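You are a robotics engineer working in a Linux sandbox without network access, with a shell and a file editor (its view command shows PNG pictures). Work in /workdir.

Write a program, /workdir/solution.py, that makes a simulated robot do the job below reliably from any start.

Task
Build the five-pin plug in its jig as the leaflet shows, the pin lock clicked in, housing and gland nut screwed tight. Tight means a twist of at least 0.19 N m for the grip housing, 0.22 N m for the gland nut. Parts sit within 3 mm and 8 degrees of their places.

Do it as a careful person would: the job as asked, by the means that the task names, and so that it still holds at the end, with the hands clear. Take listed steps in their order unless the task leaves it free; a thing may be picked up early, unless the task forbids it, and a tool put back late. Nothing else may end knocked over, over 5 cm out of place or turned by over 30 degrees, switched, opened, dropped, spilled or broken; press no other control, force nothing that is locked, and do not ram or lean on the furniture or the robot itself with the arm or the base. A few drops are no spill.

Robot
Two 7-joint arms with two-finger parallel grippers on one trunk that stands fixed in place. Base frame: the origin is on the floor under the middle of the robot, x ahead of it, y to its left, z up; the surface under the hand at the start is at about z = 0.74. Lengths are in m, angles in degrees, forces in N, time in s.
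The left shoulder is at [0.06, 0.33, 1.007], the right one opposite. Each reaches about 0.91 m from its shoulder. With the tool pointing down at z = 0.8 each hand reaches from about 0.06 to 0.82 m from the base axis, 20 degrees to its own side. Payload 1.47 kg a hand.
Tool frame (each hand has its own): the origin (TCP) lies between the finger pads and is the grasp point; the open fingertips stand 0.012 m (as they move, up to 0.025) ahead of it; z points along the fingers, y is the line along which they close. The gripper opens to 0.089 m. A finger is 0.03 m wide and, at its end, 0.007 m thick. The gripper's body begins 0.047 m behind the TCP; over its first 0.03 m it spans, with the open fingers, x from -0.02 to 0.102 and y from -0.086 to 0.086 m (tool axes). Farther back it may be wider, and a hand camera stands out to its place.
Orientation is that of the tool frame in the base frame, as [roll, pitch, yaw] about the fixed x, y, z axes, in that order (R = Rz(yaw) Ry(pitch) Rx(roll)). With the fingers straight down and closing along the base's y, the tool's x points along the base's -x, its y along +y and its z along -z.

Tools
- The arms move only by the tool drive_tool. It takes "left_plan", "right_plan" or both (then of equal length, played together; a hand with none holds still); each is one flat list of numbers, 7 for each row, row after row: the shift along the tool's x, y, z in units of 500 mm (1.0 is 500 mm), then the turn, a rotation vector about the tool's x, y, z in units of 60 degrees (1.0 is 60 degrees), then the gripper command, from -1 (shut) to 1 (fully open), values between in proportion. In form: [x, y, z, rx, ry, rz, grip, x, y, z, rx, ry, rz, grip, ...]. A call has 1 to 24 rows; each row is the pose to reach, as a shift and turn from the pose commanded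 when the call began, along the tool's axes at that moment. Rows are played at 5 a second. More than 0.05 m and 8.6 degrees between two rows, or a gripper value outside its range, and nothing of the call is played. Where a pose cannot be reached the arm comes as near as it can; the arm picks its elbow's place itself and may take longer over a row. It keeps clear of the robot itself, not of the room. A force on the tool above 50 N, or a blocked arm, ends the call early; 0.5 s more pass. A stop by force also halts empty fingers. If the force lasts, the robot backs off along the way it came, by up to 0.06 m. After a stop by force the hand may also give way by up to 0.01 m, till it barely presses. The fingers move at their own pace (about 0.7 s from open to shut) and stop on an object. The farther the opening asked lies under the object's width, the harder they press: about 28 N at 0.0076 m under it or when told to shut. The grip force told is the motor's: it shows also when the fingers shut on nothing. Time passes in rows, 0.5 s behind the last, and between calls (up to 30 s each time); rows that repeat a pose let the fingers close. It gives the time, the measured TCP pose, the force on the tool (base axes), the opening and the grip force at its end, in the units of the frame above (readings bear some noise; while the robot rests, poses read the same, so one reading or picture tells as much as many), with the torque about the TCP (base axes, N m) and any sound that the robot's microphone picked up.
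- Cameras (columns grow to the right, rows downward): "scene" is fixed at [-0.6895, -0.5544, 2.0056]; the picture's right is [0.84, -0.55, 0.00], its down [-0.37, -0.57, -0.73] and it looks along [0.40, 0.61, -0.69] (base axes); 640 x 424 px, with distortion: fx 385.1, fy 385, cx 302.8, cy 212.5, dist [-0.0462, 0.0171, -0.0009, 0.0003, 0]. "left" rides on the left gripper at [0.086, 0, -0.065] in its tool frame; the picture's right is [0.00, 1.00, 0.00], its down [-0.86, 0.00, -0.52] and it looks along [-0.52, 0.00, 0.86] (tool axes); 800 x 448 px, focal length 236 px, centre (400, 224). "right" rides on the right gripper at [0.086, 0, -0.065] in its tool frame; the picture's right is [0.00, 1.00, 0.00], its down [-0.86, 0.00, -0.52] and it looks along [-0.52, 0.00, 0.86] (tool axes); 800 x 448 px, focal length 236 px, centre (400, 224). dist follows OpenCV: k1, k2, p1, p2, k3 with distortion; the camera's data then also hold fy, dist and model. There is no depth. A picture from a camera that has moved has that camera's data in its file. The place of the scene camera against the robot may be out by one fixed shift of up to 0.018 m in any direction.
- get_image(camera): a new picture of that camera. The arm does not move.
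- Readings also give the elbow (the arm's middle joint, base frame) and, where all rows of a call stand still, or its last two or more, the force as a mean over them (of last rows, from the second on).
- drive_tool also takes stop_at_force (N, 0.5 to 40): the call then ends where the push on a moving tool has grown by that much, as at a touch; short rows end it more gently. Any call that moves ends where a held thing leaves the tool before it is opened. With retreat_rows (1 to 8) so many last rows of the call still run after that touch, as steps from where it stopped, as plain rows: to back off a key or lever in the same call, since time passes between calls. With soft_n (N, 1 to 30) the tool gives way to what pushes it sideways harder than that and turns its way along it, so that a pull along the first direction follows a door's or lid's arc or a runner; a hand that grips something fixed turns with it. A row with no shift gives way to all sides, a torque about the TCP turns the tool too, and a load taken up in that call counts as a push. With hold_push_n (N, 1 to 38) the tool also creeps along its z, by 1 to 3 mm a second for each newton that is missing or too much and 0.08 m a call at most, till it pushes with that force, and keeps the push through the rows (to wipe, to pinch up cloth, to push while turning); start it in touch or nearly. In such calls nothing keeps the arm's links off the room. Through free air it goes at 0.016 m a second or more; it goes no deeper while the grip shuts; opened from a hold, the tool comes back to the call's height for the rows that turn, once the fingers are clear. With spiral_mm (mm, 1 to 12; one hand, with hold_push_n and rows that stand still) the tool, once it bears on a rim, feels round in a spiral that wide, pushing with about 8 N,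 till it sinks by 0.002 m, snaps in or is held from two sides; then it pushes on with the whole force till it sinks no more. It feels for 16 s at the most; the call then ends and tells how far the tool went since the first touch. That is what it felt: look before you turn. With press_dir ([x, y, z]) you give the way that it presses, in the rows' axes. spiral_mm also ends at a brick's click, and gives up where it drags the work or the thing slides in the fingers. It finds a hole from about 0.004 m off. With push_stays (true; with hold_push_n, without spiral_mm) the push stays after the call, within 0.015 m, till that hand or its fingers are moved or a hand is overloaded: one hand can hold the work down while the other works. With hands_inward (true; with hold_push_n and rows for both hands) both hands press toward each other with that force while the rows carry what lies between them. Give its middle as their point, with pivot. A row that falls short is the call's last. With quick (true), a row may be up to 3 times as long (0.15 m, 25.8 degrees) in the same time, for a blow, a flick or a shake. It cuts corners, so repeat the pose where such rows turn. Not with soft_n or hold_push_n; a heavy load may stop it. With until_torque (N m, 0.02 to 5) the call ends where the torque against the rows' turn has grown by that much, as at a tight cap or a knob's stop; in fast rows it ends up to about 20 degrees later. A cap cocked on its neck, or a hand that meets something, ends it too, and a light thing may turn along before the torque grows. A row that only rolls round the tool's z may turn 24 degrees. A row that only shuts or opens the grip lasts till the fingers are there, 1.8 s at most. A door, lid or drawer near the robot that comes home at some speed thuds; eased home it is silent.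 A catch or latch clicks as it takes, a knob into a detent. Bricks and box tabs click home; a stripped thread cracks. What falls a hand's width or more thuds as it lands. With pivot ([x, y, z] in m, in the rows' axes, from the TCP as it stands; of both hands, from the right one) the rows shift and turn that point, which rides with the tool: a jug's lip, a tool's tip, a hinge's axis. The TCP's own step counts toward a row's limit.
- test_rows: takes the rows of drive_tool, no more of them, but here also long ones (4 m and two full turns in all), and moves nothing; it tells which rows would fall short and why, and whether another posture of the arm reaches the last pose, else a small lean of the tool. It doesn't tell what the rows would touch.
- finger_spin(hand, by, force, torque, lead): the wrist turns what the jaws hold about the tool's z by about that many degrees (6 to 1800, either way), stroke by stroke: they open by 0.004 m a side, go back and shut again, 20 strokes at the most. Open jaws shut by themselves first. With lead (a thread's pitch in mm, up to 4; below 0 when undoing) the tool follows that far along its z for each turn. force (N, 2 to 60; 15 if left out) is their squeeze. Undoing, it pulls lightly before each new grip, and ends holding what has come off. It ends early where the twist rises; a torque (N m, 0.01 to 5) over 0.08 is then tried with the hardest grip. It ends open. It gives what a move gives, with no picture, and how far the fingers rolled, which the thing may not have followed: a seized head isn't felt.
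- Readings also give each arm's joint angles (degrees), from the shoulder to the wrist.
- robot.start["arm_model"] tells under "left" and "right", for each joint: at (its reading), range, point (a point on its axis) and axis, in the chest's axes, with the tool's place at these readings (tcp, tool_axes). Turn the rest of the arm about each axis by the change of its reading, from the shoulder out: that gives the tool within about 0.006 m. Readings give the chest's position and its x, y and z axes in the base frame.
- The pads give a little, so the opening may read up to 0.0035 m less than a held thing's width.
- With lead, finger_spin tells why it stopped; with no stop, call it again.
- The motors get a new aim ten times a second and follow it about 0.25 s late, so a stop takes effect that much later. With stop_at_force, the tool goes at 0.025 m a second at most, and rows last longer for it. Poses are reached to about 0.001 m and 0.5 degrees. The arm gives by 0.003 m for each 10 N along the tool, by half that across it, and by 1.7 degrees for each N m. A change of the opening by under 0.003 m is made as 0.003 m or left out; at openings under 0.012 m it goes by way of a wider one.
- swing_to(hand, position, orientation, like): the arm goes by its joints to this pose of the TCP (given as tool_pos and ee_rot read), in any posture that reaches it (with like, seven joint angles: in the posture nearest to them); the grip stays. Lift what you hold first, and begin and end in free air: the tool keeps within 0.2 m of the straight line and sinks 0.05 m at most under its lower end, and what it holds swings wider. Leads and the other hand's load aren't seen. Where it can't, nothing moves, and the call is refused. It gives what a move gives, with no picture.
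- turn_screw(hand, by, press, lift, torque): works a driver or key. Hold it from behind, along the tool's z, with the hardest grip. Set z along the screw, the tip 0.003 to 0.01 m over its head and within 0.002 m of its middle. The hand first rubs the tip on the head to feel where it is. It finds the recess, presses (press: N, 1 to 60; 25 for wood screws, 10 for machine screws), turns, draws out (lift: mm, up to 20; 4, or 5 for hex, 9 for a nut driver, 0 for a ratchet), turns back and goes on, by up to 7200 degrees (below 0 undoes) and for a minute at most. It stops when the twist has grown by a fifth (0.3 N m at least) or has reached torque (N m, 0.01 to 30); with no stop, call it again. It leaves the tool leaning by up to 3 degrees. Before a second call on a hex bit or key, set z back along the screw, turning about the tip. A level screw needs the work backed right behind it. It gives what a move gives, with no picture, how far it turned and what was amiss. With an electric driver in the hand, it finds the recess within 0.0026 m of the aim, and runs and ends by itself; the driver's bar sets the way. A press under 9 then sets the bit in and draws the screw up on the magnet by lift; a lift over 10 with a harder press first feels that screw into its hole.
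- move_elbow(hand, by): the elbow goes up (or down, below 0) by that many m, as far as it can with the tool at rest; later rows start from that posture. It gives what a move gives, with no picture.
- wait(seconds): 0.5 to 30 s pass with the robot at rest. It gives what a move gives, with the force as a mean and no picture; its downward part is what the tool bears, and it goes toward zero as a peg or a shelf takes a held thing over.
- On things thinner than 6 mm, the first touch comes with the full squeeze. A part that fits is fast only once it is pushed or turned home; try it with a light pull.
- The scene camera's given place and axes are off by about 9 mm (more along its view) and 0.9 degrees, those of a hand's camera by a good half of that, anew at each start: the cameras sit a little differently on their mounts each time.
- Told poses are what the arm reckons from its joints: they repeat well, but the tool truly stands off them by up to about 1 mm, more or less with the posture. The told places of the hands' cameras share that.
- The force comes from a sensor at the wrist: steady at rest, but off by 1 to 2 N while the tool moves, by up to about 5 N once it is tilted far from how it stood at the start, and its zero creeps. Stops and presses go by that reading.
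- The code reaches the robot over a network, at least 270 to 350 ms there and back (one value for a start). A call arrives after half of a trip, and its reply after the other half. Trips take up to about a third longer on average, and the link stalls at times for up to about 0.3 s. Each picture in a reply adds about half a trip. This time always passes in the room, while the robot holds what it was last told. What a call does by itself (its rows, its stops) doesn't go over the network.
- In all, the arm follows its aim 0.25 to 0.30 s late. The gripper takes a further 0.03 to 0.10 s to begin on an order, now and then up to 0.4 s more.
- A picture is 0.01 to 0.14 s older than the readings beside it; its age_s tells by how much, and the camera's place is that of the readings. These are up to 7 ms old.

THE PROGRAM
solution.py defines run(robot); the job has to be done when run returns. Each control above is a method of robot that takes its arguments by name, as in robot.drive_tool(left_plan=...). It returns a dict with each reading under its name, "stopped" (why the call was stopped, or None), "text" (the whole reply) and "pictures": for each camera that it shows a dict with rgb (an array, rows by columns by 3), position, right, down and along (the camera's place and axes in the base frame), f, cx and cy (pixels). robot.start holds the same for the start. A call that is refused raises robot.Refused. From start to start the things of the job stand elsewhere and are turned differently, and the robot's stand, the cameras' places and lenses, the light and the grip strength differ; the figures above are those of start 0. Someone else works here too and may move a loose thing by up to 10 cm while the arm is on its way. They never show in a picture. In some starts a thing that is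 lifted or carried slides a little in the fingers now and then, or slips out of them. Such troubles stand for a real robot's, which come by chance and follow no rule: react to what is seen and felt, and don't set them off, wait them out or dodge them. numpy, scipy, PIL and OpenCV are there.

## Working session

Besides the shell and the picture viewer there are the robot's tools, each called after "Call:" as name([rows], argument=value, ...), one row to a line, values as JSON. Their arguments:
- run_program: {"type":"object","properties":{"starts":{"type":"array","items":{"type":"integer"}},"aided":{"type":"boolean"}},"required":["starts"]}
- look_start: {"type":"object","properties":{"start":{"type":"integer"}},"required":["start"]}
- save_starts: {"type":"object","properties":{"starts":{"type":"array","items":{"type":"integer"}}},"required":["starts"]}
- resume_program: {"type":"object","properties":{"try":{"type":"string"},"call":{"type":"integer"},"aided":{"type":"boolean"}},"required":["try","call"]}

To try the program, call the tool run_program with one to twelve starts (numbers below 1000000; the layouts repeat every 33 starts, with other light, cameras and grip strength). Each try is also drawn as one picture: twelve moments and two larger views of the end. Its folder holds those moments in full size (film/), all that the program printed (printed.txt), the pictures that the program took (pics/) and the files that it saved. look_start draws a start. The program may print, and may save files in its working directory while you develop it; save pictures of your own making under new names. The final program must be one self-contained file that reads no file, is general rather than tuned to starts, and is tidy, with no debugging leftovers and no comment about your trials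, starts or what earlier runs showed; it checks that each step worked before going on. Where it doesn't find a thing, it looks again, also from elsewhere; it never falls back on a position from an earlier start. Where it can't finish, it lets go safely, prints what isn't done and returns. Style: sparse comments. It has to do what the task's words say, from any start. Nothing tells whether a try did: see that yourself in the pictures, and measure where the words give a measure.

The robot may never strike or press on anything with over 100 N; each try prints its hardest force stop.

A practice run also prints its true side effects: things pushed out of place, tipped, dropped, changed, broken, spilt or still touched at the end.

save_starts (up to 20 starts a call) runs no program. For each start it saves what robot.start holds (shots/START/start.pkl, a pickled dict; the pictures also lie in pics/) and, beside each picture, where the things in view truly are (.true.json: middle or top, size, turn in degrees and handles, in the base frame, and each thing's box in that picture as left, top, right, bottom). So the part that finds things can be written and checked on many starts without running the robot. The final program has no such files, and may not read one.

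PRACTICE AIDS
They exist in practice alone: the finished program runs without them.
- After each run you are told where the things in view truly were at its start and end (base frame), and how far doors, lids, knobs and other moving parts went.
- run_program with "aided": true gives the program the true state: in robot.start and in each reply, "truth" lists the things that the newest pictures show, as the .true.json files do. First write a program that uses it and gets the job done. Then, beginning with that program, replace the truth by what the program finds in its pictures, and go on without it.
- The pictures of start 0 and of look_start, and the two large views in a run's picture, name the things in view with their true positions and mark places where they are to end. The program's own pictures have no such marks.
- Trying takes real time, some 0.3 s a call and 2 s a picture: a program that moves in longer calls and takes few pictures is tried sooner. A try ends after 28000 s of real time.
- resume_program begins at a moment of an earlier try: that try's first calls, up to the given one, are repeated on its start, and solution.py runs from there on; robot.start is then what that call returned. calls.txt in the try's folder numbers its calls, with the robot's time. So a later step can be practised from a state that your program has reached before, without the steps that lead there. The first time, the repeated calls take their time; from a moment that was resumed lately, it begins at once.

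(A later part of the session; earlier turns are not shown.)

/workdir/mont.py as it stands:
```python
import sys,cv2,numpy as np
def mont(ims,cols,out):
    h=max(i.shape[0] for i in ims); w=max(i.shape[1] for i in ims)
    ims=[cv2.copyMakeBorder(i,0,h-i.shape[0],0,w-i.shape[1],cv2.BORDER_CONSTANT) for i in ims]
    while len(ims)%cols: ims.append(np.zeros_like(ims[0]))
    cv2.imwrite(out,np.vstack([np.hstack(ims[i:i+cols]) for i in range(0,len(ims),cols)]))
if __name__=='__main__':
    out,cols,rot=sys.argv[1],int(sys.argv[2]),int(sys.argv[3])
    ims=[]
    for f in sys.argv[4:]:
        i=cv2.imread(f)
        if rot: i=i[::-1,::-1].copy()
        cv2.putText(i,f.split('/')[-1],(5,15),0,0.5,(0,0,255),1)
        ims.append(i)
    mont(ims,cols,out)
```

```bash
cd /workdir; cat src/e_plan.py; cat devrun.py hook.py lab.py
```

```text
# ---------------------------------------------------------------- choosing poses

YAWS = np.arange(0, 360, 10.0)
HOVER = 45.0


class Grasp:
    def __init__(self, arm, way, width, cost=0.0):
        self.arm, self.way, self.width, self.cost = arm, way, width, cost
        self.opening = min(width + (10 if width < 20 else 14), 88.7)


class Goal:
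    """Where a part's foot is to go. With a key its x has to point that way; lift is the room needed above."""

    def __init__(self, foot, key=None, tilt=0.0, lift=25.0, pitch_limit=72.0):
        self.foot, self.key, self.tilt, self.lift, self.pitch_limit = foot, key, tilt, lift, pitch_limit

    def ways(self, held, yaws=YAWS):
        """The ways that bring a part, held like this, to the goal."""
        upright = np.degrees(np.arctan2(-held[0, 2], -held[2, 2]))
        pitch = min(wrap(upright - self.tilt), wrap(upright + self.tilt), key=abs)
        if self.key is not None:
            yaws = [self.key - bearing(tool_axes(0, pitch) @ held[:3, 0])]
        pitches = np.full(len(yaws), pitch)
        return np.c_[self.foot - tool_axes(yaws, pitches) @ held[:3, 3], yaws, pitches]


def rate(arm, ways, body, bench, lifts, skip=None, least=2.5):
    """A cost for coming down to each way from above; infinite where reach or room is wanting."""
    strain = np.max([arm.strain(raised(ways, lift)) for lift in lifts], axis=0)
    cost = np.where(strain <= 1, 8 * strain ** 2 + 0.01 * abs(arm.posture(ways)[3]), np.inf)
    gap = np.full(len(ways), 20.0)
    for lift in lifts:
        alive = np.flatnonzero(np.isfinite(cost) & (gap > least))
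        gap[alive] = np.minimum(gap[alive], bench.clearance(raised(ways[alive], lift), body, skip)[0])
    lowest = (tool_axes(ways[:, 3], ways[:, 4])[:, 2] @ BODY_POINTS.T).min(1) + ways[:, 2] - TABLE
    return np.where((gap > least) & (lowest > 10), cost + 0.08 * (20 - gap) ** 2, np.inf)


def grasp_ways(shape, pose, low):
    """All ways at which the pads take enough of the part, with a cost for each, and the width taken."""
    axis, tilt = pose[:3, 2], tilt_of(pose)
    z0, z1 = (max(shape.zone[0], low + 1), shape.zone[1]) if tilt < 150 else (0, min(20, shape.height - 4))
    width = 2 * shape.radius_at(np.linspace(z0, z1, 9)).max()
    choices = (YAWS, np.arange(-30, 31, 5.0)) if not 30 < tilt < 150 else \
        (bearing(axis) + np.array([0, 180]), np.arange(-70, 71, 5.0))
    yaws, pitches = np.array(list(itertools.product(*choices))).T
    axes, tip = tool_axes(yaws, pitches), fingertip(width)
    places = apply(pose, UP * (z0 + z1) / 2) - axes[..., 2] * (tip - min((z1 - z0) / 2, 13))
    corners = axes @ np.array([[15, 0, tip], [-15, 0, tip]]).T
    if tilt < 150:
        reached = (places - pose[:3, 3]) @ axis + (axis @ corners).min(1)
        places += np.maximum(low - reached, 0)[:, None] * axis
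    places[:, 2] += np.maximum(TABLE + 2 - places[:, 2] - corners[:, 2].min(1), 0)
    zone = (apply(pose, np.outer(np.linspace(z0, z1, 30), UP)) - places[:, None]) @ axes
    taken = ((abs(zone[..., 0]) < 15) & (zone[..., 2] < tip)).mean(1) * (z1 - z0)
    palm = ((apply(pose, shape.skin) - places[:, None]) @ axes)[..., 2].min(1)
    cost = np.where((taken > 4) & (palm > -38), np.maximum(10 - taken, 0) + 0.1 * abs(pitches), np.inf)
    return np.c_[places, yaws, pitches], cost, width


def choose_grasp(arms, bench, key, goals, low=2.0, pitch_cost=0.1):
    """The best grasp with which some hand can take a part and bring it to one of the goals."""
    shape, pose = bench.things[key]
    ways, fitness, width = grasp_ways(shape, pose, low)
    best, best_goal = Grasp(None, None, width, np.inf), None
    for arm in arms:
        ways = arm.unwound(ways)
        costs = fitness + rate(arm, ways, hand_points(best.opening), bench, (0, 20, HOVER), key)
        for goal in goals:
            known = {}
            for i in np.argsort(costs):
                if costs[i] >= best.cost:
                    break
                held = np.linalg.inv(tool_frame(ways[i])) @ pose
                kind = i if goal.key is not None else tuple(np.round(held[[0, 2], 2], 1)) + (ways[i, 4],)
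                if kind not in known:
                    way, cost = choose_place(arm, bench, key, held, width, goal)
                    known[kind] = cost + pitch_cost * abs(way[4])
                if costs[i] + known[kind] < best.cost:
                    best, best_goal = Grasp(arm, ways[i], width, costs[i] + known[kind]), goal
    return (best, best_goal) if best_goal else (None, None)


def choose_place(arm, bench, key, held, width, goal):
    ways = arm.unwound(goal.ways(held))
    if abs(ways[0, 4]) > goal.pitch_limit:
        return ways[0], np.inf
    costs = rate(arm, ways, hand_points(width + 12), bench, (0, goal.lift), key, least=0.5)
    costs += 0.01 * abs(ways[:, 3] - arm.way[3]) if arm.load else 0
    return ways[costs.argmin()], costs.min()


def viewpoint(arm, bench, point, yaws, skip=None, pitch=0.0, distance=90.0):
    """A way from which the camera has a clear, close view of a point, as near as can be to one of the yaws."""
    all_yaws, pitches = np.array(list(itertools.product(YAWS, (-20, -10, 0, 10, 20, 30)))).T
    aim = np.array([8, 0, distance])
    ways = arm.unwound(np.c_[point - tool_axes(all_yaws, pitches) @ aim, all_yaws, pitches])
    sight = np.linspace(arm.mount[:3, 3], aim, 12)[:-2]
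    costs = rate(arm, ways, np.vstack([hand_points(arm.opening), sight]), bench, (0,), skip, least=8)
    costs += 0.3 * abs(wrap(all_yaws[:, None] - yaws)).min(1) + 0.3 * abs(pitches - pitch) + 0.02 * abs(ways[:, 3] - arm.way[3])
    if not np.isfinite(costs.min()):
        raise Trouble(f'the {arm.side} hand has no place to look from')
    return ways[costs.argmin()]


def search_pattern(step, rings=2):
    """Offsets along the tool's level x and y, the likeliest first."""
    spots = [np.zeros(3)]
    for ring in range(1, rings + 1):
        spots += sorted(ring * step * heading(np.arange(6 * ring) * 60.0 / ring), key=lambda spot: round(abs(spot[1]), 3))
    return spots
"""dev wrapper: runs the core with logging"""
import sys,time,traceback,pickle
sys.path.insert(0,'/workdir')
import lab
from lab import *
from hook import Spy
LOG=open('dev.txt','w',buffering=1)
def log(*a): print(*a,file=LOG)
def run(robot,patch=None):
    spy=Spy(robot); job=Job(spy)
    def tnow(): return spy.last['time']
    lab.print=lambda *a:(log('!!!',*a),print(*a))
    def truth_err(shape,pose):
        tr=spy.log[-1]['truth'] if spy.log else None
        if not tr: return ''
        c=[(np.linalg.norm(apply(true_pose(t),shape.middle)-apply(pose,shape.middle)),t) for t in tr if t['name']==shape.name]
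        if not c: return 'no truth'
        t=min(c,key=first)[1]; tp=true_pose(t)
        k=wrap(bearing(pose[:3,0])-bearing(tp[:3,0])) if shape.holes and t['tilt']<20 else wrap(bearing(pose[:3,2])-t['yaw']) if 30<t['tilt']<150 else 0
        return f"err{np.round(apply(pose,shape.middle)-apply(tp,shape.middle),1)} key{k:.1f} truetilt {t['tilt']}"
    oc=Link.call
    def call(s,control,**kw):
        r=oc(s,control,**kw)
        if control!='get_image':
            h=kw.get('hand') or ('left' if 'left_plan' in kw else 'right')
            opts={k:v for k,v in kw.items() if not k.endswith('_plan') and k not in('hand','position','orientation','like')}
            extra={k:v for k,v in r.items() if not k.startswith(('left','right','chest')) and k not in('text','time','truth','pictures','stopped')}
            a=job.arms[h=='right']
            log(f"      . t{r['time']} {h[0]} {control[:5]} n{len(kw.get(h+'_plan',[]))//7} {opts or ''} {np.round(a.way,1)} F{r[h+'_force']} Mz{r[h+'_moment'][2]} w{a.opening:.1f} g{r[h+'_grip_force']} q{[round(x) for x in r[h+'_joint angles']]} {extra or ''} {(r['stopped'] or '')[:110]}")
        return r
    Link.call=call
    of=lab.fit
    def fit_(views,shape,pose,*a,**kw):
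        p,s=of(views,shape,pose,*a,**kw)
        log(f"    fit {shape.name} v{len(views)} #{len(spy.log)-1} share {s:.2f} at {np.round(p[:3,3],1)} moved {np.round(apply(p,shape.middle)-apply(pose,shape.middle),1)} tilt {tilt_of(p):.1f} x{bearing(p[:3,0]):.1f}",truth_err(shape,p) if shape.name in NAMES else '')
        spy.log[-1].setdefault('fits',[]).append((shape.name,p,s,views[-1].camera,len(views)))
        return p,s
    lab.fit=fit_
    def trace(cls,name,show=lambda *a,**k:''):
        f=getattr(cls,name)
        def g(s,*a,**k):
            log(f"  > t{tnow()} {name} {show(s,*a,**k)}"); spy.tag=name
            return f(s,*a,**k)
        setattr(cls,name,g)
    for n in ('survey','calibrate','search','press','screw','check_shell','sort_pins','recover','in_hand','examine'): trace(Job,n)
    trace(Job,'pick',lambda s,key,plan:f"{key} {np.round(s.bench.things[key][1][:3,3])} tilt {tilt_of(s.bench.things[key][1]):.0f}")
    trace(Job,'put_down',lambda s,arm,key,goal:f"{key} {np.round(goal.foot)} tilt {goal.tilt}")
    trace(Job,'insert',lambda s,key,*a,**k:f"=========== {key}")
    og=lab.choose_grasp
    def cg(arms,bench,key,goals,*a,**k):
        t=time.time(); g,goal=og(arms,bench,key,goals,*a,**k)
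        log(f"    grasp {key}:",g and (g.arm.side,np.round(g.way,1),round(g.cost,1),np.round(goal.foot),goal.tilt),f'{time.time()-t:.1f}s')
        return g,goal
    lab.choose_grasp=cg
    if patch: patch(job,spy,log)
    t0=time.time()
    try: job.run()
    except Exception: log(traceback.format_exc()); print(traceback.format_exc()[-600:])
    for a in job.arms:
        d=np.linalg.inv(a.told_mount)@a.mount; log('mount',a.side,d[:3,3],Rotation.from_matrix(d[:3,:3]).as_rotvec(degrees=True),np.median(a.offsets[:12],axis=0) if a.offsets else '')
    log('real',round(time.time()-t0))
    for e in spy.log: e['mount']=job.arms[e['side']=='right'].mount; e['offset']=np.median(job.arms[e['side']=='right'].offsets[:12],axis=0)
    spy.save()
import pickle, numpy as np
class Spy:
    """wraps robot: logs replies and pictures"""
    def __init__(s,robot):
        s._r=robot; s.start=robot.start; s.Refused=robot.Refused; s.last=robot.start; s.log=[]; s.tag=''; s.truth={}
    def __getattr__(s,name):
        f=getattr(s._r,name)
        def call(**kw):
            r=f(**kw)
            if 'left_tool_pos' in r: s.last=r
            if name=='get_image':
                h=kw['camera']
                s.log.append(dict(tag=s.tag,side=h,pic=r['pictures'][h],state={k:v for k,v in s.last.items() if k not in('pictures','arm_model')},truth=r.get('truth')))
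            return r
        return call
    def save(s): pickle.dump(dict(start={k:v for k,v in s.start.items() if k!='pictures'},log=s.log),open('log.pkl','wb'))
import sys,glob,pickle,types,json,time
sys.path.insert(0,'/workdir')
src=''.join(open(f).read() for f in sorted(glob.glob('/workdir/src/[a-z]_*.py')))
open('/tmp/core_all.py','w').write(src)
exec(compile(src,'/tmp/core_all.py','exec'))
from mont import mont
np.set_printoptions(precision=2,suppress=True,linewidth=200)
CN=Rotation.from_matrix(np.array([[0,1,0],[-0.8558,0,-0.5173],[-0.5173,0,0.8558]]).T).as_matrix()
M0=frame(CN,[86,0,-64.1])
NAMES={'front shell':SHELL,'pin lock':LOCK,'grip housing':HOUSING,'cord seal':SEAL,'clamp ring':RING,'gland nut':NUT,'brass pin':PIN,'green-banded earth pin':EARTH}
def true_pose(t):
    s=NAMES[t['name']]; c=np.array(t['centre'])*1e3
    R=turn(z=t['yaw'])@turn(y=t['tilt']) if t['tilt']>20 else turn(z=t['yaw']-90)
    if s is SHELL and t['tilt']<20: c=c-2*R[:,0]
    return frame(R,c-R@s.middle)
def load(path):
    D=pickle.load(open(path+'/log.pkl','rb'))
    arms={h:types.SimpleNamespace(mount=M0.copy(),gain=np.ones(3,np.float32),side=h) for h in('left','right')}
    V=[]
    for e in D['log']:
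        p=e['pic']; h=e['side']
        C=Rotation.from_matrix(np.array([p['right'],p['down'],p['along']]).T).as_matrix()
        tool=frame(C,np.array(p['position'])*1e3)@np.linalg.inv(M0)
        v=View(arms[h],p,tool,e['state'][h+'_width']*1e3); v.tag=e['tag']; v.truth=e['truth']; v.rgb=p['rgb']; v.state=e['state']; V.append(v)
    return V
def truths(V):
    T={}
    for v in V:
        for t in v.truth or []:
            if t['name']!='brass pin': T[t['name']]=t
    return T
def labels(v):
    im=np.full(v.rgb.shape,90,np.uint8)
    for k,c in (('teal',(110,110,0)),('white',(255,255,255)),('dark',(0,0,0)),('red',(0,0,255)),('brass',(0,220,255))): im[v.masks[k]]=c
    im[~v.free]=im[~v.free]//2+np.uint8([100,0,100])
    return im
def overlay(v,shape,pose,size=400,floor=0,margin=10,meas=False):
    P,px,n,s=v.measure(shape,pose,1.5,floor); uv=v.project(apply(pose,P))
    al=v.project(apply(pose,shape.rings)).reshape(-1,2); al=np.vstack([al,uv])
    lo,hi=al.min(0)-margin,al.max(0)+margin; c=(lo+hi)/2; k=size/max(hi-lo)
    A=np.array([[k,0,size/2-k*c[0]],[0,k,size/2-k*c[1]]])
    im=cv2.warpAffine(v.rgb[:,:,::-1].copy(),A,(size,size),flags=cv2.INTER_CUBIC); im=(255*(im/255.)**0.7).astype(np.uint8)
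    e=((uv-px)*n).sum(1)
    for p,ok in zip(uv,(s>4)&(abs(e)<0.8)): cv2.circle(im,tuple(np.round((A@np.r_[p,1])*16).astype(int)),16,(255,80,0) if ok and shape.colour in('white','brass') else (0,255,255) if ok else (255,0,255),-1,cv2.LINE_AA,4)
    return im[::-1,::-1].copy()
def calib(views,jig):
    seeds=[];use=[]
    for v in views:
        g=locate([v],JIG,jig[:3,3])
        if g and g[0][0]>0.5:
            p,q=fit([v],JIG,frame(jig[:3,:3],g[0][1][:3,3]),reaches=(6,4,3,2))
            if q>0.4: seeds.append(p); use.append(v)
    p,q=fit(use,JIG,jig,seeds=seeds,reaches=(2,2,1.5))
    return p,q,len(use)
```

```bash
cd /workdir; cat src/f_job.py
```

```text
# ---------------------------------------------------------------- the job

SEAT = TABLE + 12
PIN_TOPS = SEAT + 82
NECK = SEAT + 155
TWIST = 0.32
RACK = Shape('rack', 'white', [(0.1, 0), (0.1, 36)], lines=rectangle(14, 78, 36))
SURVEY = ((440, 360), (620, 360), (620, 100), (440, 100))
WIDER_SURVEY = ((340, 200), (500, 560), (690, 480), (700, 230), (520, -40))


class Job:
    def __init__(self, robot):
        self.link = Link(robot)
        self.arms = [Arm(self.link, side) for side in ('left', 'right')]
        self.bench = self.map = None
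        self.placed = {}

    def use(self, arm):
        for other in self.arms:
            if other is not arm:
                other.park(self.bench)
        return arm

    def nearest(self, point):
        return sorted(self.arms, key=lambda arm: np.hypot(*(point - arm.shoulder)[:2]) + arm.sign)

    # ---- finding things

    def survey(self, stops=SURVEY):
        views = []
        for arm in sorted(self.arms, key=lambda arm: arm.parked):
            self.use(arm).parked = False
            arm.grip(88.7)
            for x, y in stops:
                way = arm.unwound(np.array([x, y * arm.sign, 1030, 180, -25.0]))
                arm.go(way, 5.0) if self.bench is None else arm.travel(way, self.bench, 5.0)
                views.append(arm.look())
            if self.bench is None:
                arm.go(arm.unwound(np.array([440, 400 * arm.sign, 1050, 180, 0.0])), 5.0)
        return views

    def chart(self, views):
        self.map = BenchMap(views)
        (jig, a), (rack, b), (leaflet, c) = (self.map.footprint(110, 130), self.map.footprint(38, 196),
                                             self.map.footprint(50, 420, open_back=True))
        if min(a, b, c) < 0.5:
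            raise Trouble('the jig, the pin rack or the leaflet was not found')
        self.bench = Bench(jig, rack, leaflet @ frame(origin=(-27, 0, 0)))
        for slot in range(5):
            self.bench.things[slot] = EARTH, self.in_slot(slot)

    def in_slot(self, slot):
        return self.bench.rack @ frame(origin=(0, 30 * (slot - 2), 6))

    def calibrate(self, arm):
        """Solves for the camera's true mount and the jig's place, as this arm reckons it."""
        self.use(arm)
        jig, views, seeds = self.bench.jig, [], []
        azimuth = bearing(jig[:3, 3] - arm.shoulder)
        for roll, pitch, distance in ((-30, 20, 110), (-105, 0, 90), (-180, -20, 110), (-180, 0, 150), (-255, 0, 90), (-330, 0, 100)):
            arm.travel(viewpoint(arm, self.bench, jig[:3, 3] + 34 * UP, [azimuth + roll], pitch=pitch, distance=distance),
                       self.bench, 5.0)
            view = arm.look()
            starts = [jig] + [frame(jig[:3, :3], pose[:3, 3]) for _, pose in locate([view], JIG, jig[:3, 3])[:2]]
            seed, share = max((fit([view], JIG, start, (10, 10, 10, 1, 1, 10), (8, 6, 4, 3, 2)) for start in starts),
                              key=lambda result: result[1])
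            if share > 0.45:
                views.append(view)
                seeds.append(seed)
        arm.jig, share = fit(views, JIG, jig, (10, 10, 0.7, 0.1, 0.1, 10), (2, 2, 1.5, 1.5), seeds=seeds) if len(views) > 3 else (jig, 0)
        if share < 0.5:
            raise Trouble(f'the {arm.side} camera could not be calibrated on the jig')

    def get_ready(self):
        self.bench = None
        for arm in sorted(self.arms, key=lambda arm: -arm.sign * arm.pose[1, 3]):
            arm.park()
        views = self.survey()
        self.chart(views)
        for arm in self.arms[::-1]:
            self.calibrate(arm)
        for view in views:
            view.renew()
        self.chart(views)
        self.bench.jig = frame(self.arms[0].jig[:3, :3], np.mean([arm.jig[:3, 3] for arm in self.arms], axis=0))
        for shape in LOOSE:
            self.note(views, shape.name, shape)

    def candidates(self, views, key, shape, near=None):
        """Likely poses of a part, leaving out the places of other things."""
        found = []
        for score, pose in locate(views, shape, near):
            middle = apply(pose, shape.middle)
            gap = self.bench.clearance(np.r_[middle, 0, 0][None], np.zeros((1, 3)), key)[0][0]
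            if score > 0.5 and gap > 0:
                found.append((score, pose))
        return found

    def note(self, views, key, shape):
        found = self.candidates(views, key, shape)
        if found:
            score, pose = max(found, key=lambda row: row[0] + 0.06 * (abs(tilt_of(row[1]) - shape.rests[0]) < 1))
            self.bench.things[key] = shape, pose
        return bool(found)

    def search(self, key, shape):
        self.bench.things.pop(key, None)
        views = []
        for stops in (SURVEY, WIDER_SURVEY):
            views += self.survey(stops)
            self.map = BenchMap(views)
            for other in LOOSE:
                if other.name != key and other.name not in self.placed:
                    self.note(views, other.name, other)
            if self.note(views, key, shape):
                return
        raise Trouble(f'the {shape.name} was not found')

    def inspect(self, view, key):
        """Finds a loose part in a close view; true if it is there."""
        shape, believed = self.bench.things[key]
        if self.racked(key):
            pose, share = fit([view], shape, believed, (2, 2, 0.7, 0.7, 0.7, 0.1), (3, 2, 1.5), floor=TABLE + 40)
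            found = view.sample(view.masks['brass'][0], apply(pose, np.outer(np.linspace(*shape.zone, 9), UP))).mean() > 0.5
        else:
            results = [(0.0, believed)]
            starts = [believed] + [pose for _, pose in self.candidates([view], key, shape, believed[:3, 3])[:5]]
            for start in starts:
                pose, share = self.refine([view], shape, start)
                results.append((share + (view.overlap(shape, pose) or 0) + 0.05 * (abs(tilt_of(pose) - tilt_of(believed)) < 10), pose))
            score, pose = max(results, key=first)
            found = score > 1.05
        if found:
            self.bench.things[key] = shape, pose
        return found

    def racked(self, key):
        shape, pose = self.bench.things[key]
        return shape in (PIN, EARTH) and tilt_of(pose) < 20

    def refine(self, views, shape, pose):
        if shape.holes and tilt_of(pose) < 20:
            pose, _ = key_turned(views, pose, shape.holes[0][1])
        return fit(views, shape, pose)

    # ---- taking and putting down

    def pick(self, key, plan):
        """Takes a part with the grasp that plan chooses; gives the arm and the goal, or None if it has to be found anew."""
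        shape, pose = self.bench.things[key]
        grasp, goal = plan(self.arms)
        arm = self.use(grasp.arm)
        arm.grip(max(grasp.opening, 60))
        top = apply(pose, UP * np.mean(shape.zone))
        arm.travel(viewpoint(arm, self.bench, top, grasp.way[3] + np.array([-70, 70]), key, distance=100), self.bench, 5.0)
        views = [arm.look()]
        if not self.inspect(views[0], key):
            self.search(key, shape)
            return None
        moved = self.bench.things[key][1]
        if np.linalg.norm(moved[:3, 3] - pose[:3, 3]) > 15 or abs(tilt_of(moved) - tilt_of(pose)) > 20:
            return None
        grasp, goal = plan([arm])
        pose = moved
        held = np.linalg.inv(tool_frame(grasp.way)) @ pose
        arm.grip(grasp.opening)
        arm.travel(raised(grasp.way, HOVER), self.bench)
        views.append(arm.look())
        floor = TABLE + 40 * self.racked(key)
        pose, share = fit(views, shape, pose, (3, 3, 1, 0.7, 0.7, 3), (3, 2, 1.5), floor=floor)
        if fit(views[1:], shape, pose, (0.01,) * 6, (1.5,), floor=floor)[1] < 0.25:
            return None
        self.bench.things[key] = shape, pose
        way = grasp.way.copy()
        way[3] += wrap(bearing(pose[:3, 2]) - bearing(moved[:3, 2])) if 30 < tilt_of(pose) < 150 else 0
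        way[:3] += apply(pose, UP * np.mean(shape.zone)) - apply(moved, UP * np.mean(shape.zone))
        arm.go(raised(way, HOVER), 0.6)
        if arm.feel(way, 6, 5) and arm.way[2] > way[2] + 3:
            raise Trouble(f'the fingers met something above the {shape.name}')
        tool = arm.pose
        arm.grip(grasp.width - 1.6 if shape is SEAL else grasp.width - 10)
        if not arm.holds() or abs(arm.opening - grasp.width) > 4:
            raise Trouble(f'the {shape.name} was not gripped')
        held = np.linalg.inv(tool) @ pose
        held[1, 3] -= apply(held, UP * np.mean(shape.zone))[1]
        racked = self.racked(key)
        del self.bench.things[key]
        arm.load = shape, held
        arm.go(raised(way, HOVER if racked else 30), step=10)
        return arm, goal

    def in_hand(self, arm, view):
        """Follows a slide of the held part; true if it has slid."""
        shape, held = arm.load
        pose = view.tool @ held
        _, share = fit([view], shape, pose, (0.4, 0.4, 0.4, 0.3, 0.3, 0.3), (1.5, 1.5), view.tool[:3, :3])
        best = share + 0.12, None
        for x, z in ((0, 0), (0, 5), (4, 0), (-4, 0)):
            start = view.tool @ frame(origin=(x, 0, z)) @ held
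            moved, met = fit([view], shape, start, (3, 0.4, 4, 0.3, 4, 0.3), (5, 3, 2, 1.5), view.tool[:3, :3])
            best = max(best, (met, moved), key=first)
        if best[1] is not None:
            arm.load = shape, np.linalg.inv(view.tool) @ best[1]
        return best[1] is not None

    def free_spots(self, near):
        """Bare places on the bench that the arms reach with ease, the handiest first."""
        spots = self.map.grid[::5, ::5].reshape(-1, 3)
        room = cv2.distanceTransform((self.map.bare > 0.9).astype(np.uint8), cv2.DIST_L2, 5)[::5, ::5].ravel() * self.map.CELL
        for shape, pose in self.bench.things.values():
            room = np.minimum(room, shape.distance(unapply(pose, spots)))
        ways = np.c_[spots + 50 * UP, np.full(len(spots), -180.0), np.zeros(len(spots))]
        main = self.nearest(self.bench.jig[:3, 3])[0]
        cost = np.hypot(*(spots - near)[:, :2].T) + 8 * np.maximum(95 - room, 0) + 3 * np.maximum(430 - spots[:, 0], 0)
        cost += 3 * np.maximum(main.posture(ways)[0] - 540, 0) + 3 * np.maximum(self.nearest(near)[0].posture(ways)[0] - 540, 0)
        chosen = []
        for spot in spots[np.argsort(cost + 1e4 * (room < 50))[:300]]:
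            if all(np.linalg.norm(spot - other) > 70 for other in chosen):
                chosen.append(spot)
        return chosen[:3]

    def put_down(self, arm, key, goal):
        shape = arm.load[0]
        way, cost = choose_place(arm, self.bench, key, arm.load[1], arm.opening, goal)
        if not np.isfinite(cost):
            raise Trouble(f'no room to put the {shape.name} down')
        arm.travel(raised(way, 25), self.bench)
        self.in_hand(arm, arm.look())
        way = goal.ways(arm.load[1], [way[3]])[0]
        arm.go(raised(way, 15))
        arm.feel(raised(way, -8), 3)
        pose = arm.pose @ arm.load[1]
        arm.release(arm.opening + 12)
        axis = pose[:3, 2] if goal.tilt else pose[:3, 0]
        self.bench.things[key] = shape, shape.resting(apply(pose, shape.middle), goal.tilt, bearing(axis))
        self.withdraw(arm)

    def withdraw(self, arm, distance=45.0):
        way = arm.way
        arm.go(way - distance * np.r_[tool_axes(*way[3:])[:, 2], 0, 0], 3.0, 15)

    def fetch(self, key, shape, goal):
        """Gets a part into a hand that can put it into the plug, putting it down in between if need be."""
        def plan(arms):
            pose = self.bench.things[key][1]
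            direct = None, None
            if tilt_of(pose) < 20 or shape in (PIN, EARTH):
                direct = choose_grasp(arms, self.bench, key, [goal], shape.low, 1.0)
            if direct[0] and (direct[0].cost < 45 or key in moved or shape in (PIN, EARTH)):
                return direct
            lying = [tilt for tilt in shape.rests if tilt % 180][0]
            for tilt in (lying,) if shape in (PIN, EARTH) else (0, lying)[:1 + (tilt_of(pose) > 20)]:
                goals = [Goal(spot + UP * (shape.resting(spot, tilt)[2, 3] - TABLE), tilt=tilt) for spot in self.free_spots(pose[:3, 3])]
                for spot in goals:
                    choice = choose_grasp(arms, self.bench, key, [spot])
                    if choice[0]:
                        return choice
            if direct[0]:
                return direct
            raise Trouble(f'the {shape.name} cannot be reached')

        moved = set()
        for _ in range(8):
            if key not in self.bench.things:
                self.search(key, shape)
            taken = self.pick(key, plan)
            if taken and taken[1] is goal:
                return taken[0]
            if taken:
                self.put_down(taken[0], key, taken[1])
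                moved.add(key)
        raise Trouble(f'the {shape.name} could not be taken')

    # ---- putting in

    def seen_by(self, arm, name):
        return arm.jig @ self.placed[name]

    def examine(self, arm, shape, pose, height, spread, yaws=(-70, 70), floor=0):
        """Looks at a part of the plug from two sides."""
        self.use(arm).grip(70)
        views = []
        for yaw in yaws:
            point = np.r_[pose[:2, 3], height]
            arm.travel(viewpoint(arm, self.bench, point, [bearing(point - arm.shoulder) + 180 + yaw], distance=75), self.bench, 5.0)
            views.append(arm.look())
        return fit(views, shape, pose, spread, floor=floor) + (views,)

    def settle(self, key, shape, pose, arm):
        self.placed[key] = np.linalg.inv(arm.jig) @ pose
        self.bench.things[key] = shape, self.bench.jig @ self.placed[key]

    def insert(self, key, shape, base, spot, clear, entry, home, force, step, keyed=False, stop=None):
        """Lowers a part onto a spot of the base, trying around it while it stands on the rim.

        clear, entry and home are heights of its foot: above all, on the rim, and in place.
        """
        def base_pose(arm):
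            return arm.jig if base is JIG else self.seen_by(arm, base.name)

        def goal_on(pose, z):
            turned = bearing(pose[:3, 0]) + (180 if base is JIG else 0)
            return Goal(np.r_[apply(pose, spot)[:2], z], turned if keyed else None, lift=clear + 8 - z, pitch_limit=62)

        lowest = max(home, PIN_TOPS + 3 - shape.low) if shape in (PIN, EARTH) else home
        arm = self.fetch(key, shape, goal_on(base_pose(self.arms[0]), lowest))
        pose = base_pose(arm)
        way, cost = choose_place(arm, self.bench, key, arm.load[1], arm.opening, goal_on(pose, lowest))
        if not np.isfinite(cost):
            raise Trouble(f'the {shape.name} cannot be put in with this grasp')
        arm.travel(raised(way, clear + 14 - lowest), self.bench)
        view = arm.look()
        self.in_hand(arm, view)
        patch, corner = view.silhouette(shape, view.tool @ arm.load[1])
        view.free &= ~window(cv2.dilate(patch, np.ones((7, 7))) > 0, -corner, view.free.shape)
        seen, share = fit([view], base, pose, (0.7, 0.7, 0.3, 0.1, 0.1, 0.1), (2, 1.5), floor=0 if base is JIG else TABLE + 36)
        pose = seen if share > 0.35 else pose
        aim = goal_on(pose, home).ways(arm.load[1], [way[3]])[0]
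        aim[3] = way[3] + wrap(aim[3] - way[3])
        if shape in (PIN, EARTH):
            depth = max(0, PIN_TOPS + 2.5 - apply(tool_frame(aim), hand_points(arm.opening))[:, 2].min())
        else:
            depth = -3
        arm.go(raised(aim, clear + 5 - home), 1.0)
        for i, offset in enumerate(search_pattern(step)):
            way = aim + np.r_[turn(z=aim[3]) @ offset, (0, 2.5, -2.5)[i % 3] * keyed, 0]
            if i == 0 and arm.feel(raised(way, entry + 4 - home), force, 5):
                raise Trouble(f'the {shape.name} met something on its way down')
            arm.go(raised(way, entry + 3 - home), 0.4)
            arm.feel(raised(way, depth), force, 2.5)
            foot = home + arm.way[2] - aim[2]
            if foot < entry - 3.5 and foot > home + max(depth, 0) + 4:
                arm.feel(raised(way, depth), force + 4, 2.5)
                foot = home + arm.way[2] - aim[2]
            if foot < home + max(depth, 0) + 4:
                return arm, frame(pose[:3, :3], np.r_[apply(pose, spot)[:2], home])
            arm.rise(entry + 3 - foot)
        raise Trouble(f'the {shape.name} does not go in')

    def let_go(self, arm, key, pose):
        shape = arm.load[0]
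        arm.release(arm.opening + 10)
        self.settle(key, shape, pose, arm)
        self.withdraw(arm, 25)

    def over_plug(self, z, opening, lift):
        """Brings the nearer hand over the plug's axis, as upright as its reach allows, ready to come down to z."""
        arm = self.use(self.nearest(self.bench.jig[:3, 3])[0])
        arm.grip(opening)
        axis = self.seen_by(arm, HOUSING.name if HOUSING.name in self.placed else SHELL.name)[:2, 3]
        yaw = bearing(np.r_[axis, 0] - arm.shoulder) + 180

        def upright(height):
            ways = arm.unwound(np.array([[*axis, height, yaw, -lean] for lean in np.arange(0, 15, 0.5)]))
            return ways[np.argmax(arm.strain(ways) <= 1)]

        arm.travel(upright(z + lift), self.bench, 0.6)
        return arm, upright(z)

    def press(self, top, forces):
        """Presses on the top of the plug with shut fingers; gives the height that it has then and what was heard."""
        arm, way = self.over_plug(top + fingertip(0) - 8, 0, 28)
        if not arm.feel(way, 3):
            raise Trouble('nothing stands where the fingers were to press')
        heard = ''
        for force in forces:
            arm.stay(6, hold_push_n=force)
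            heard += self.link.state.get('heard', '')
            if 'snap' in heard or 'click' in heard:
                break
        arm.go(raised(way, 24), 1.0, 15)
        arm.feel(way, 3, 2)
        height = arm.way[2] - fingertip(0)
        arm.go(raised(way, 28), 2.0, 15)
        return height, heard

    def screw(self, shape, z, lead, lift):
        """Turns a part down its thread till it holds the twist."""
        for _ in range(8):
            arm, way = self.over_plug(z, 2 * shape.radius_at(np.mean(shape.zone)) + 18, lift)
            if arm.feel(way, 6, 5):
                raise Trouble(f'the fingers met something beside the {shape.name}')
            reply = self.link.call('finger_spin', hand=arm.side, by=720, lead=lead, torque=TWIST)
            arm.asked = arm.opening
            self.withdraw(arm, 10)
            if 'twist' in (reply['stopped'] or ''):
                return arm
        raise Trouble(f'the {shape.name} does not get tight')

    # ---- the leaflet's steps

    def seat_shell(self):
        arm, pose = self.insert(SHELL.name, SHELL, JIG, np.zeros(3), TABLE + 34, TABLE + 34, SEAT, 6, 1.5, keyed=True)
        self.let_go(arm, SHELL.name, pose @ frame(turn(z=180)))

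    def check_shell(self):
        arm = self.nearest(self.bench.rack[:3, 3])[0]
        expected = self.seen_by(arm, SHELL.name)
        pose, share, views = self.examine(arm, SHELL, expected, SEAT + 60, (2, 2, 1, 0.3, 0.3, 4), floor=TABLE + 36)
        turned, green = key_turned(views, pose, 58)
        if share < 0.4 or abs(pose[2, 3] - SEAT) > 2.5 or abs(wrap(bearing(turned[:3, 0]) - bearing(expected[:3, 0]))) > 12:
            raise Trouble('the front shell does not sit right in the jig')
        self.settle(SHELL.name, SHELL, pose, arm)

    def sort_pins(self):
        """Finds the rack exactly and tells which slot holds the earth pin."""
        arm = self.nearest(self.bench.rack[:3, 3])[0]
        rack = self.bench.rack
        _, _, views = self.examine(arm, RACK, rack, TABLE + 75, ON_TABLE, (-150, -60))
        starts = [rack @ frame(origin=(x, y, 0)) for x in (0, -5, 5) for y in (0, -6, 6)]
        self.bench.rack, share = max((fit(views, RACK, start, reaches=(5, 3, 2, 1.5)) for start in starts), key=lambda row: row[1])
        if share < 0.4:
            raise Trouble('the pin rack was not made out')
        greens = []
        for slot in range(5):
            band = apply(self.in_slot(slot), np.outer(np.linspace(63, 74, 8), UP))
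            greens.append(sum(view.sample(view.image[..., 1] > 2 * view.image[..., 0], band).mean() for view in views))
        self.earth = int(np.argmax(greens))
        for slot in range(5):
            self.bench.things[slot] = EARTH if slot == self.earth else PIN, self.in_slot(slot)

    def set_pin(self, hole):
        slot = ([self.earth] + [slot for slot in range(5) if slot != self.earth])[hole]
        shape = PIN if hole else EARTH
        arm, pose = self.insert(slot, shape, SHELL, PIN_CIRCLE[hole] + 58 * UP, PIN_TOPS, SEAT + 58, PIN_TOPS - shape.height, 4, 2.0)
        self.let_go(arm, slot, pose)

    def set_lock(self):
        arm, pose = self.insert(LOCK.name, LOCK, SHELL, 60 * UP, PIN_TOPS, PIN_TOPS, SEAT + 62, 6, 1.2, keyed=True)
        self.let_go(arm, LOCK.name, pose)

    def click_lock(self):
        height, heard = self.press(SEAT + 101, (14, 20, 25, 30))
        if not heard:
            raise Trouble('the pin lock did not click')

    def set_housing(self):
        arm, pose = self.insert(HOUSING.name, HOUSING, SHELL, 60 * UP, SEAT + 101, SEAT + 68, SEAT + 58, 5, 1.5)
        self.let_go(arm, HOUSING.name, pose)

    def tighten_housing(self):
        arm = self.screw(HOUSING, SEAT + 132, 4, 60)
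        pose = self.seen_by(arm, HOUSING.name)
        pose[2, 3] = NECK - HOUSING.height
        self.settle(HOUSING.name, HOUSING, pose, arm)
        pose, share, _ = self.examine(arm, HOUSING, pose, NECK - 10, (2, 2, 3, 0.3, 0.3, 0.1))
        if share < 0.3 or abs(pose[2, 3] + HOUSING.height - NECK) > 2.5:
            raise Trouble('the grip housing is not down on the shell')
        self.settle(HOUSING.name, HOUSING, pose, arm)

    def set_seal(self):
        arm, pose = self.insert(SEAL.name, SEAL, HOUSING, 105 * UP, NECK, NECK, NECK - 10, 3, 1.0)
        self.let_go(arm, SEAL.name, pose)

    def set_ring(self):
        arm, pose = self.insert(RING.name, RING, HOUSING, 105 * UP, NECK + 11, NECK + 11, NECK, 3, 0.8)
        self.let_go(arm, RING.name, pose)

    def set_nut(self):
        arm, pose = self.insert(NUT.name, NUT, HOUSING, 105 * UP, NECK + 14, NECK + 13, NECK - 2, 4, 1.5)
        self.let_go(arm, NUT.name, pose)

    def tighten_nut(self):
        self.screw(NUT, NECK + 8, 3, 45)

    def steps(self):
        pins = [(f'pin {hole + 1} of 5', lambda hole=hole: self.set_pin(hole)) for hole in range(5)]
        return [('finding the things', self.get_ready), ('front shell', self.seat_shell), ('check of the shell', self.check_shell),
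                ('finding the pins', self.sort_pins), *pins, ('pin lock', self.set_lock), ('click of the lock', self.click_lock),
                ('grip housing', self.set_housing), ('tightening the housing', self.tighten_housing), ('cord seal', self.set_seal),
                ('clamp ring', self.set_ring), ('gland nut', self.set_nut), ('tightening the nut', self.tighten_nut)]

    def recover(self):
        """Frees the hands after a mishap."""
        for arm in self.arms:
            if arm.parked:
                continue
            load, arm.load = arm.load, None
            arm.rise(30)
            arm.grip(60)

    def run(self):
        steps = self.steps()
        for done, (name, step) in enumerate(steps):
            for attempt in range(3):
                try:
                    step()
                    break
                except Trouble as trouble:
                    print(f'{name}: {trouble}')
                    self.recover()
            else:
                print('Not done:', ', '.join(name for name, _ in steps[done:]))
                break
        for arm in self.arms:
            arm.park(self.bench)


def run(robot):
    Job(robot).run()
```

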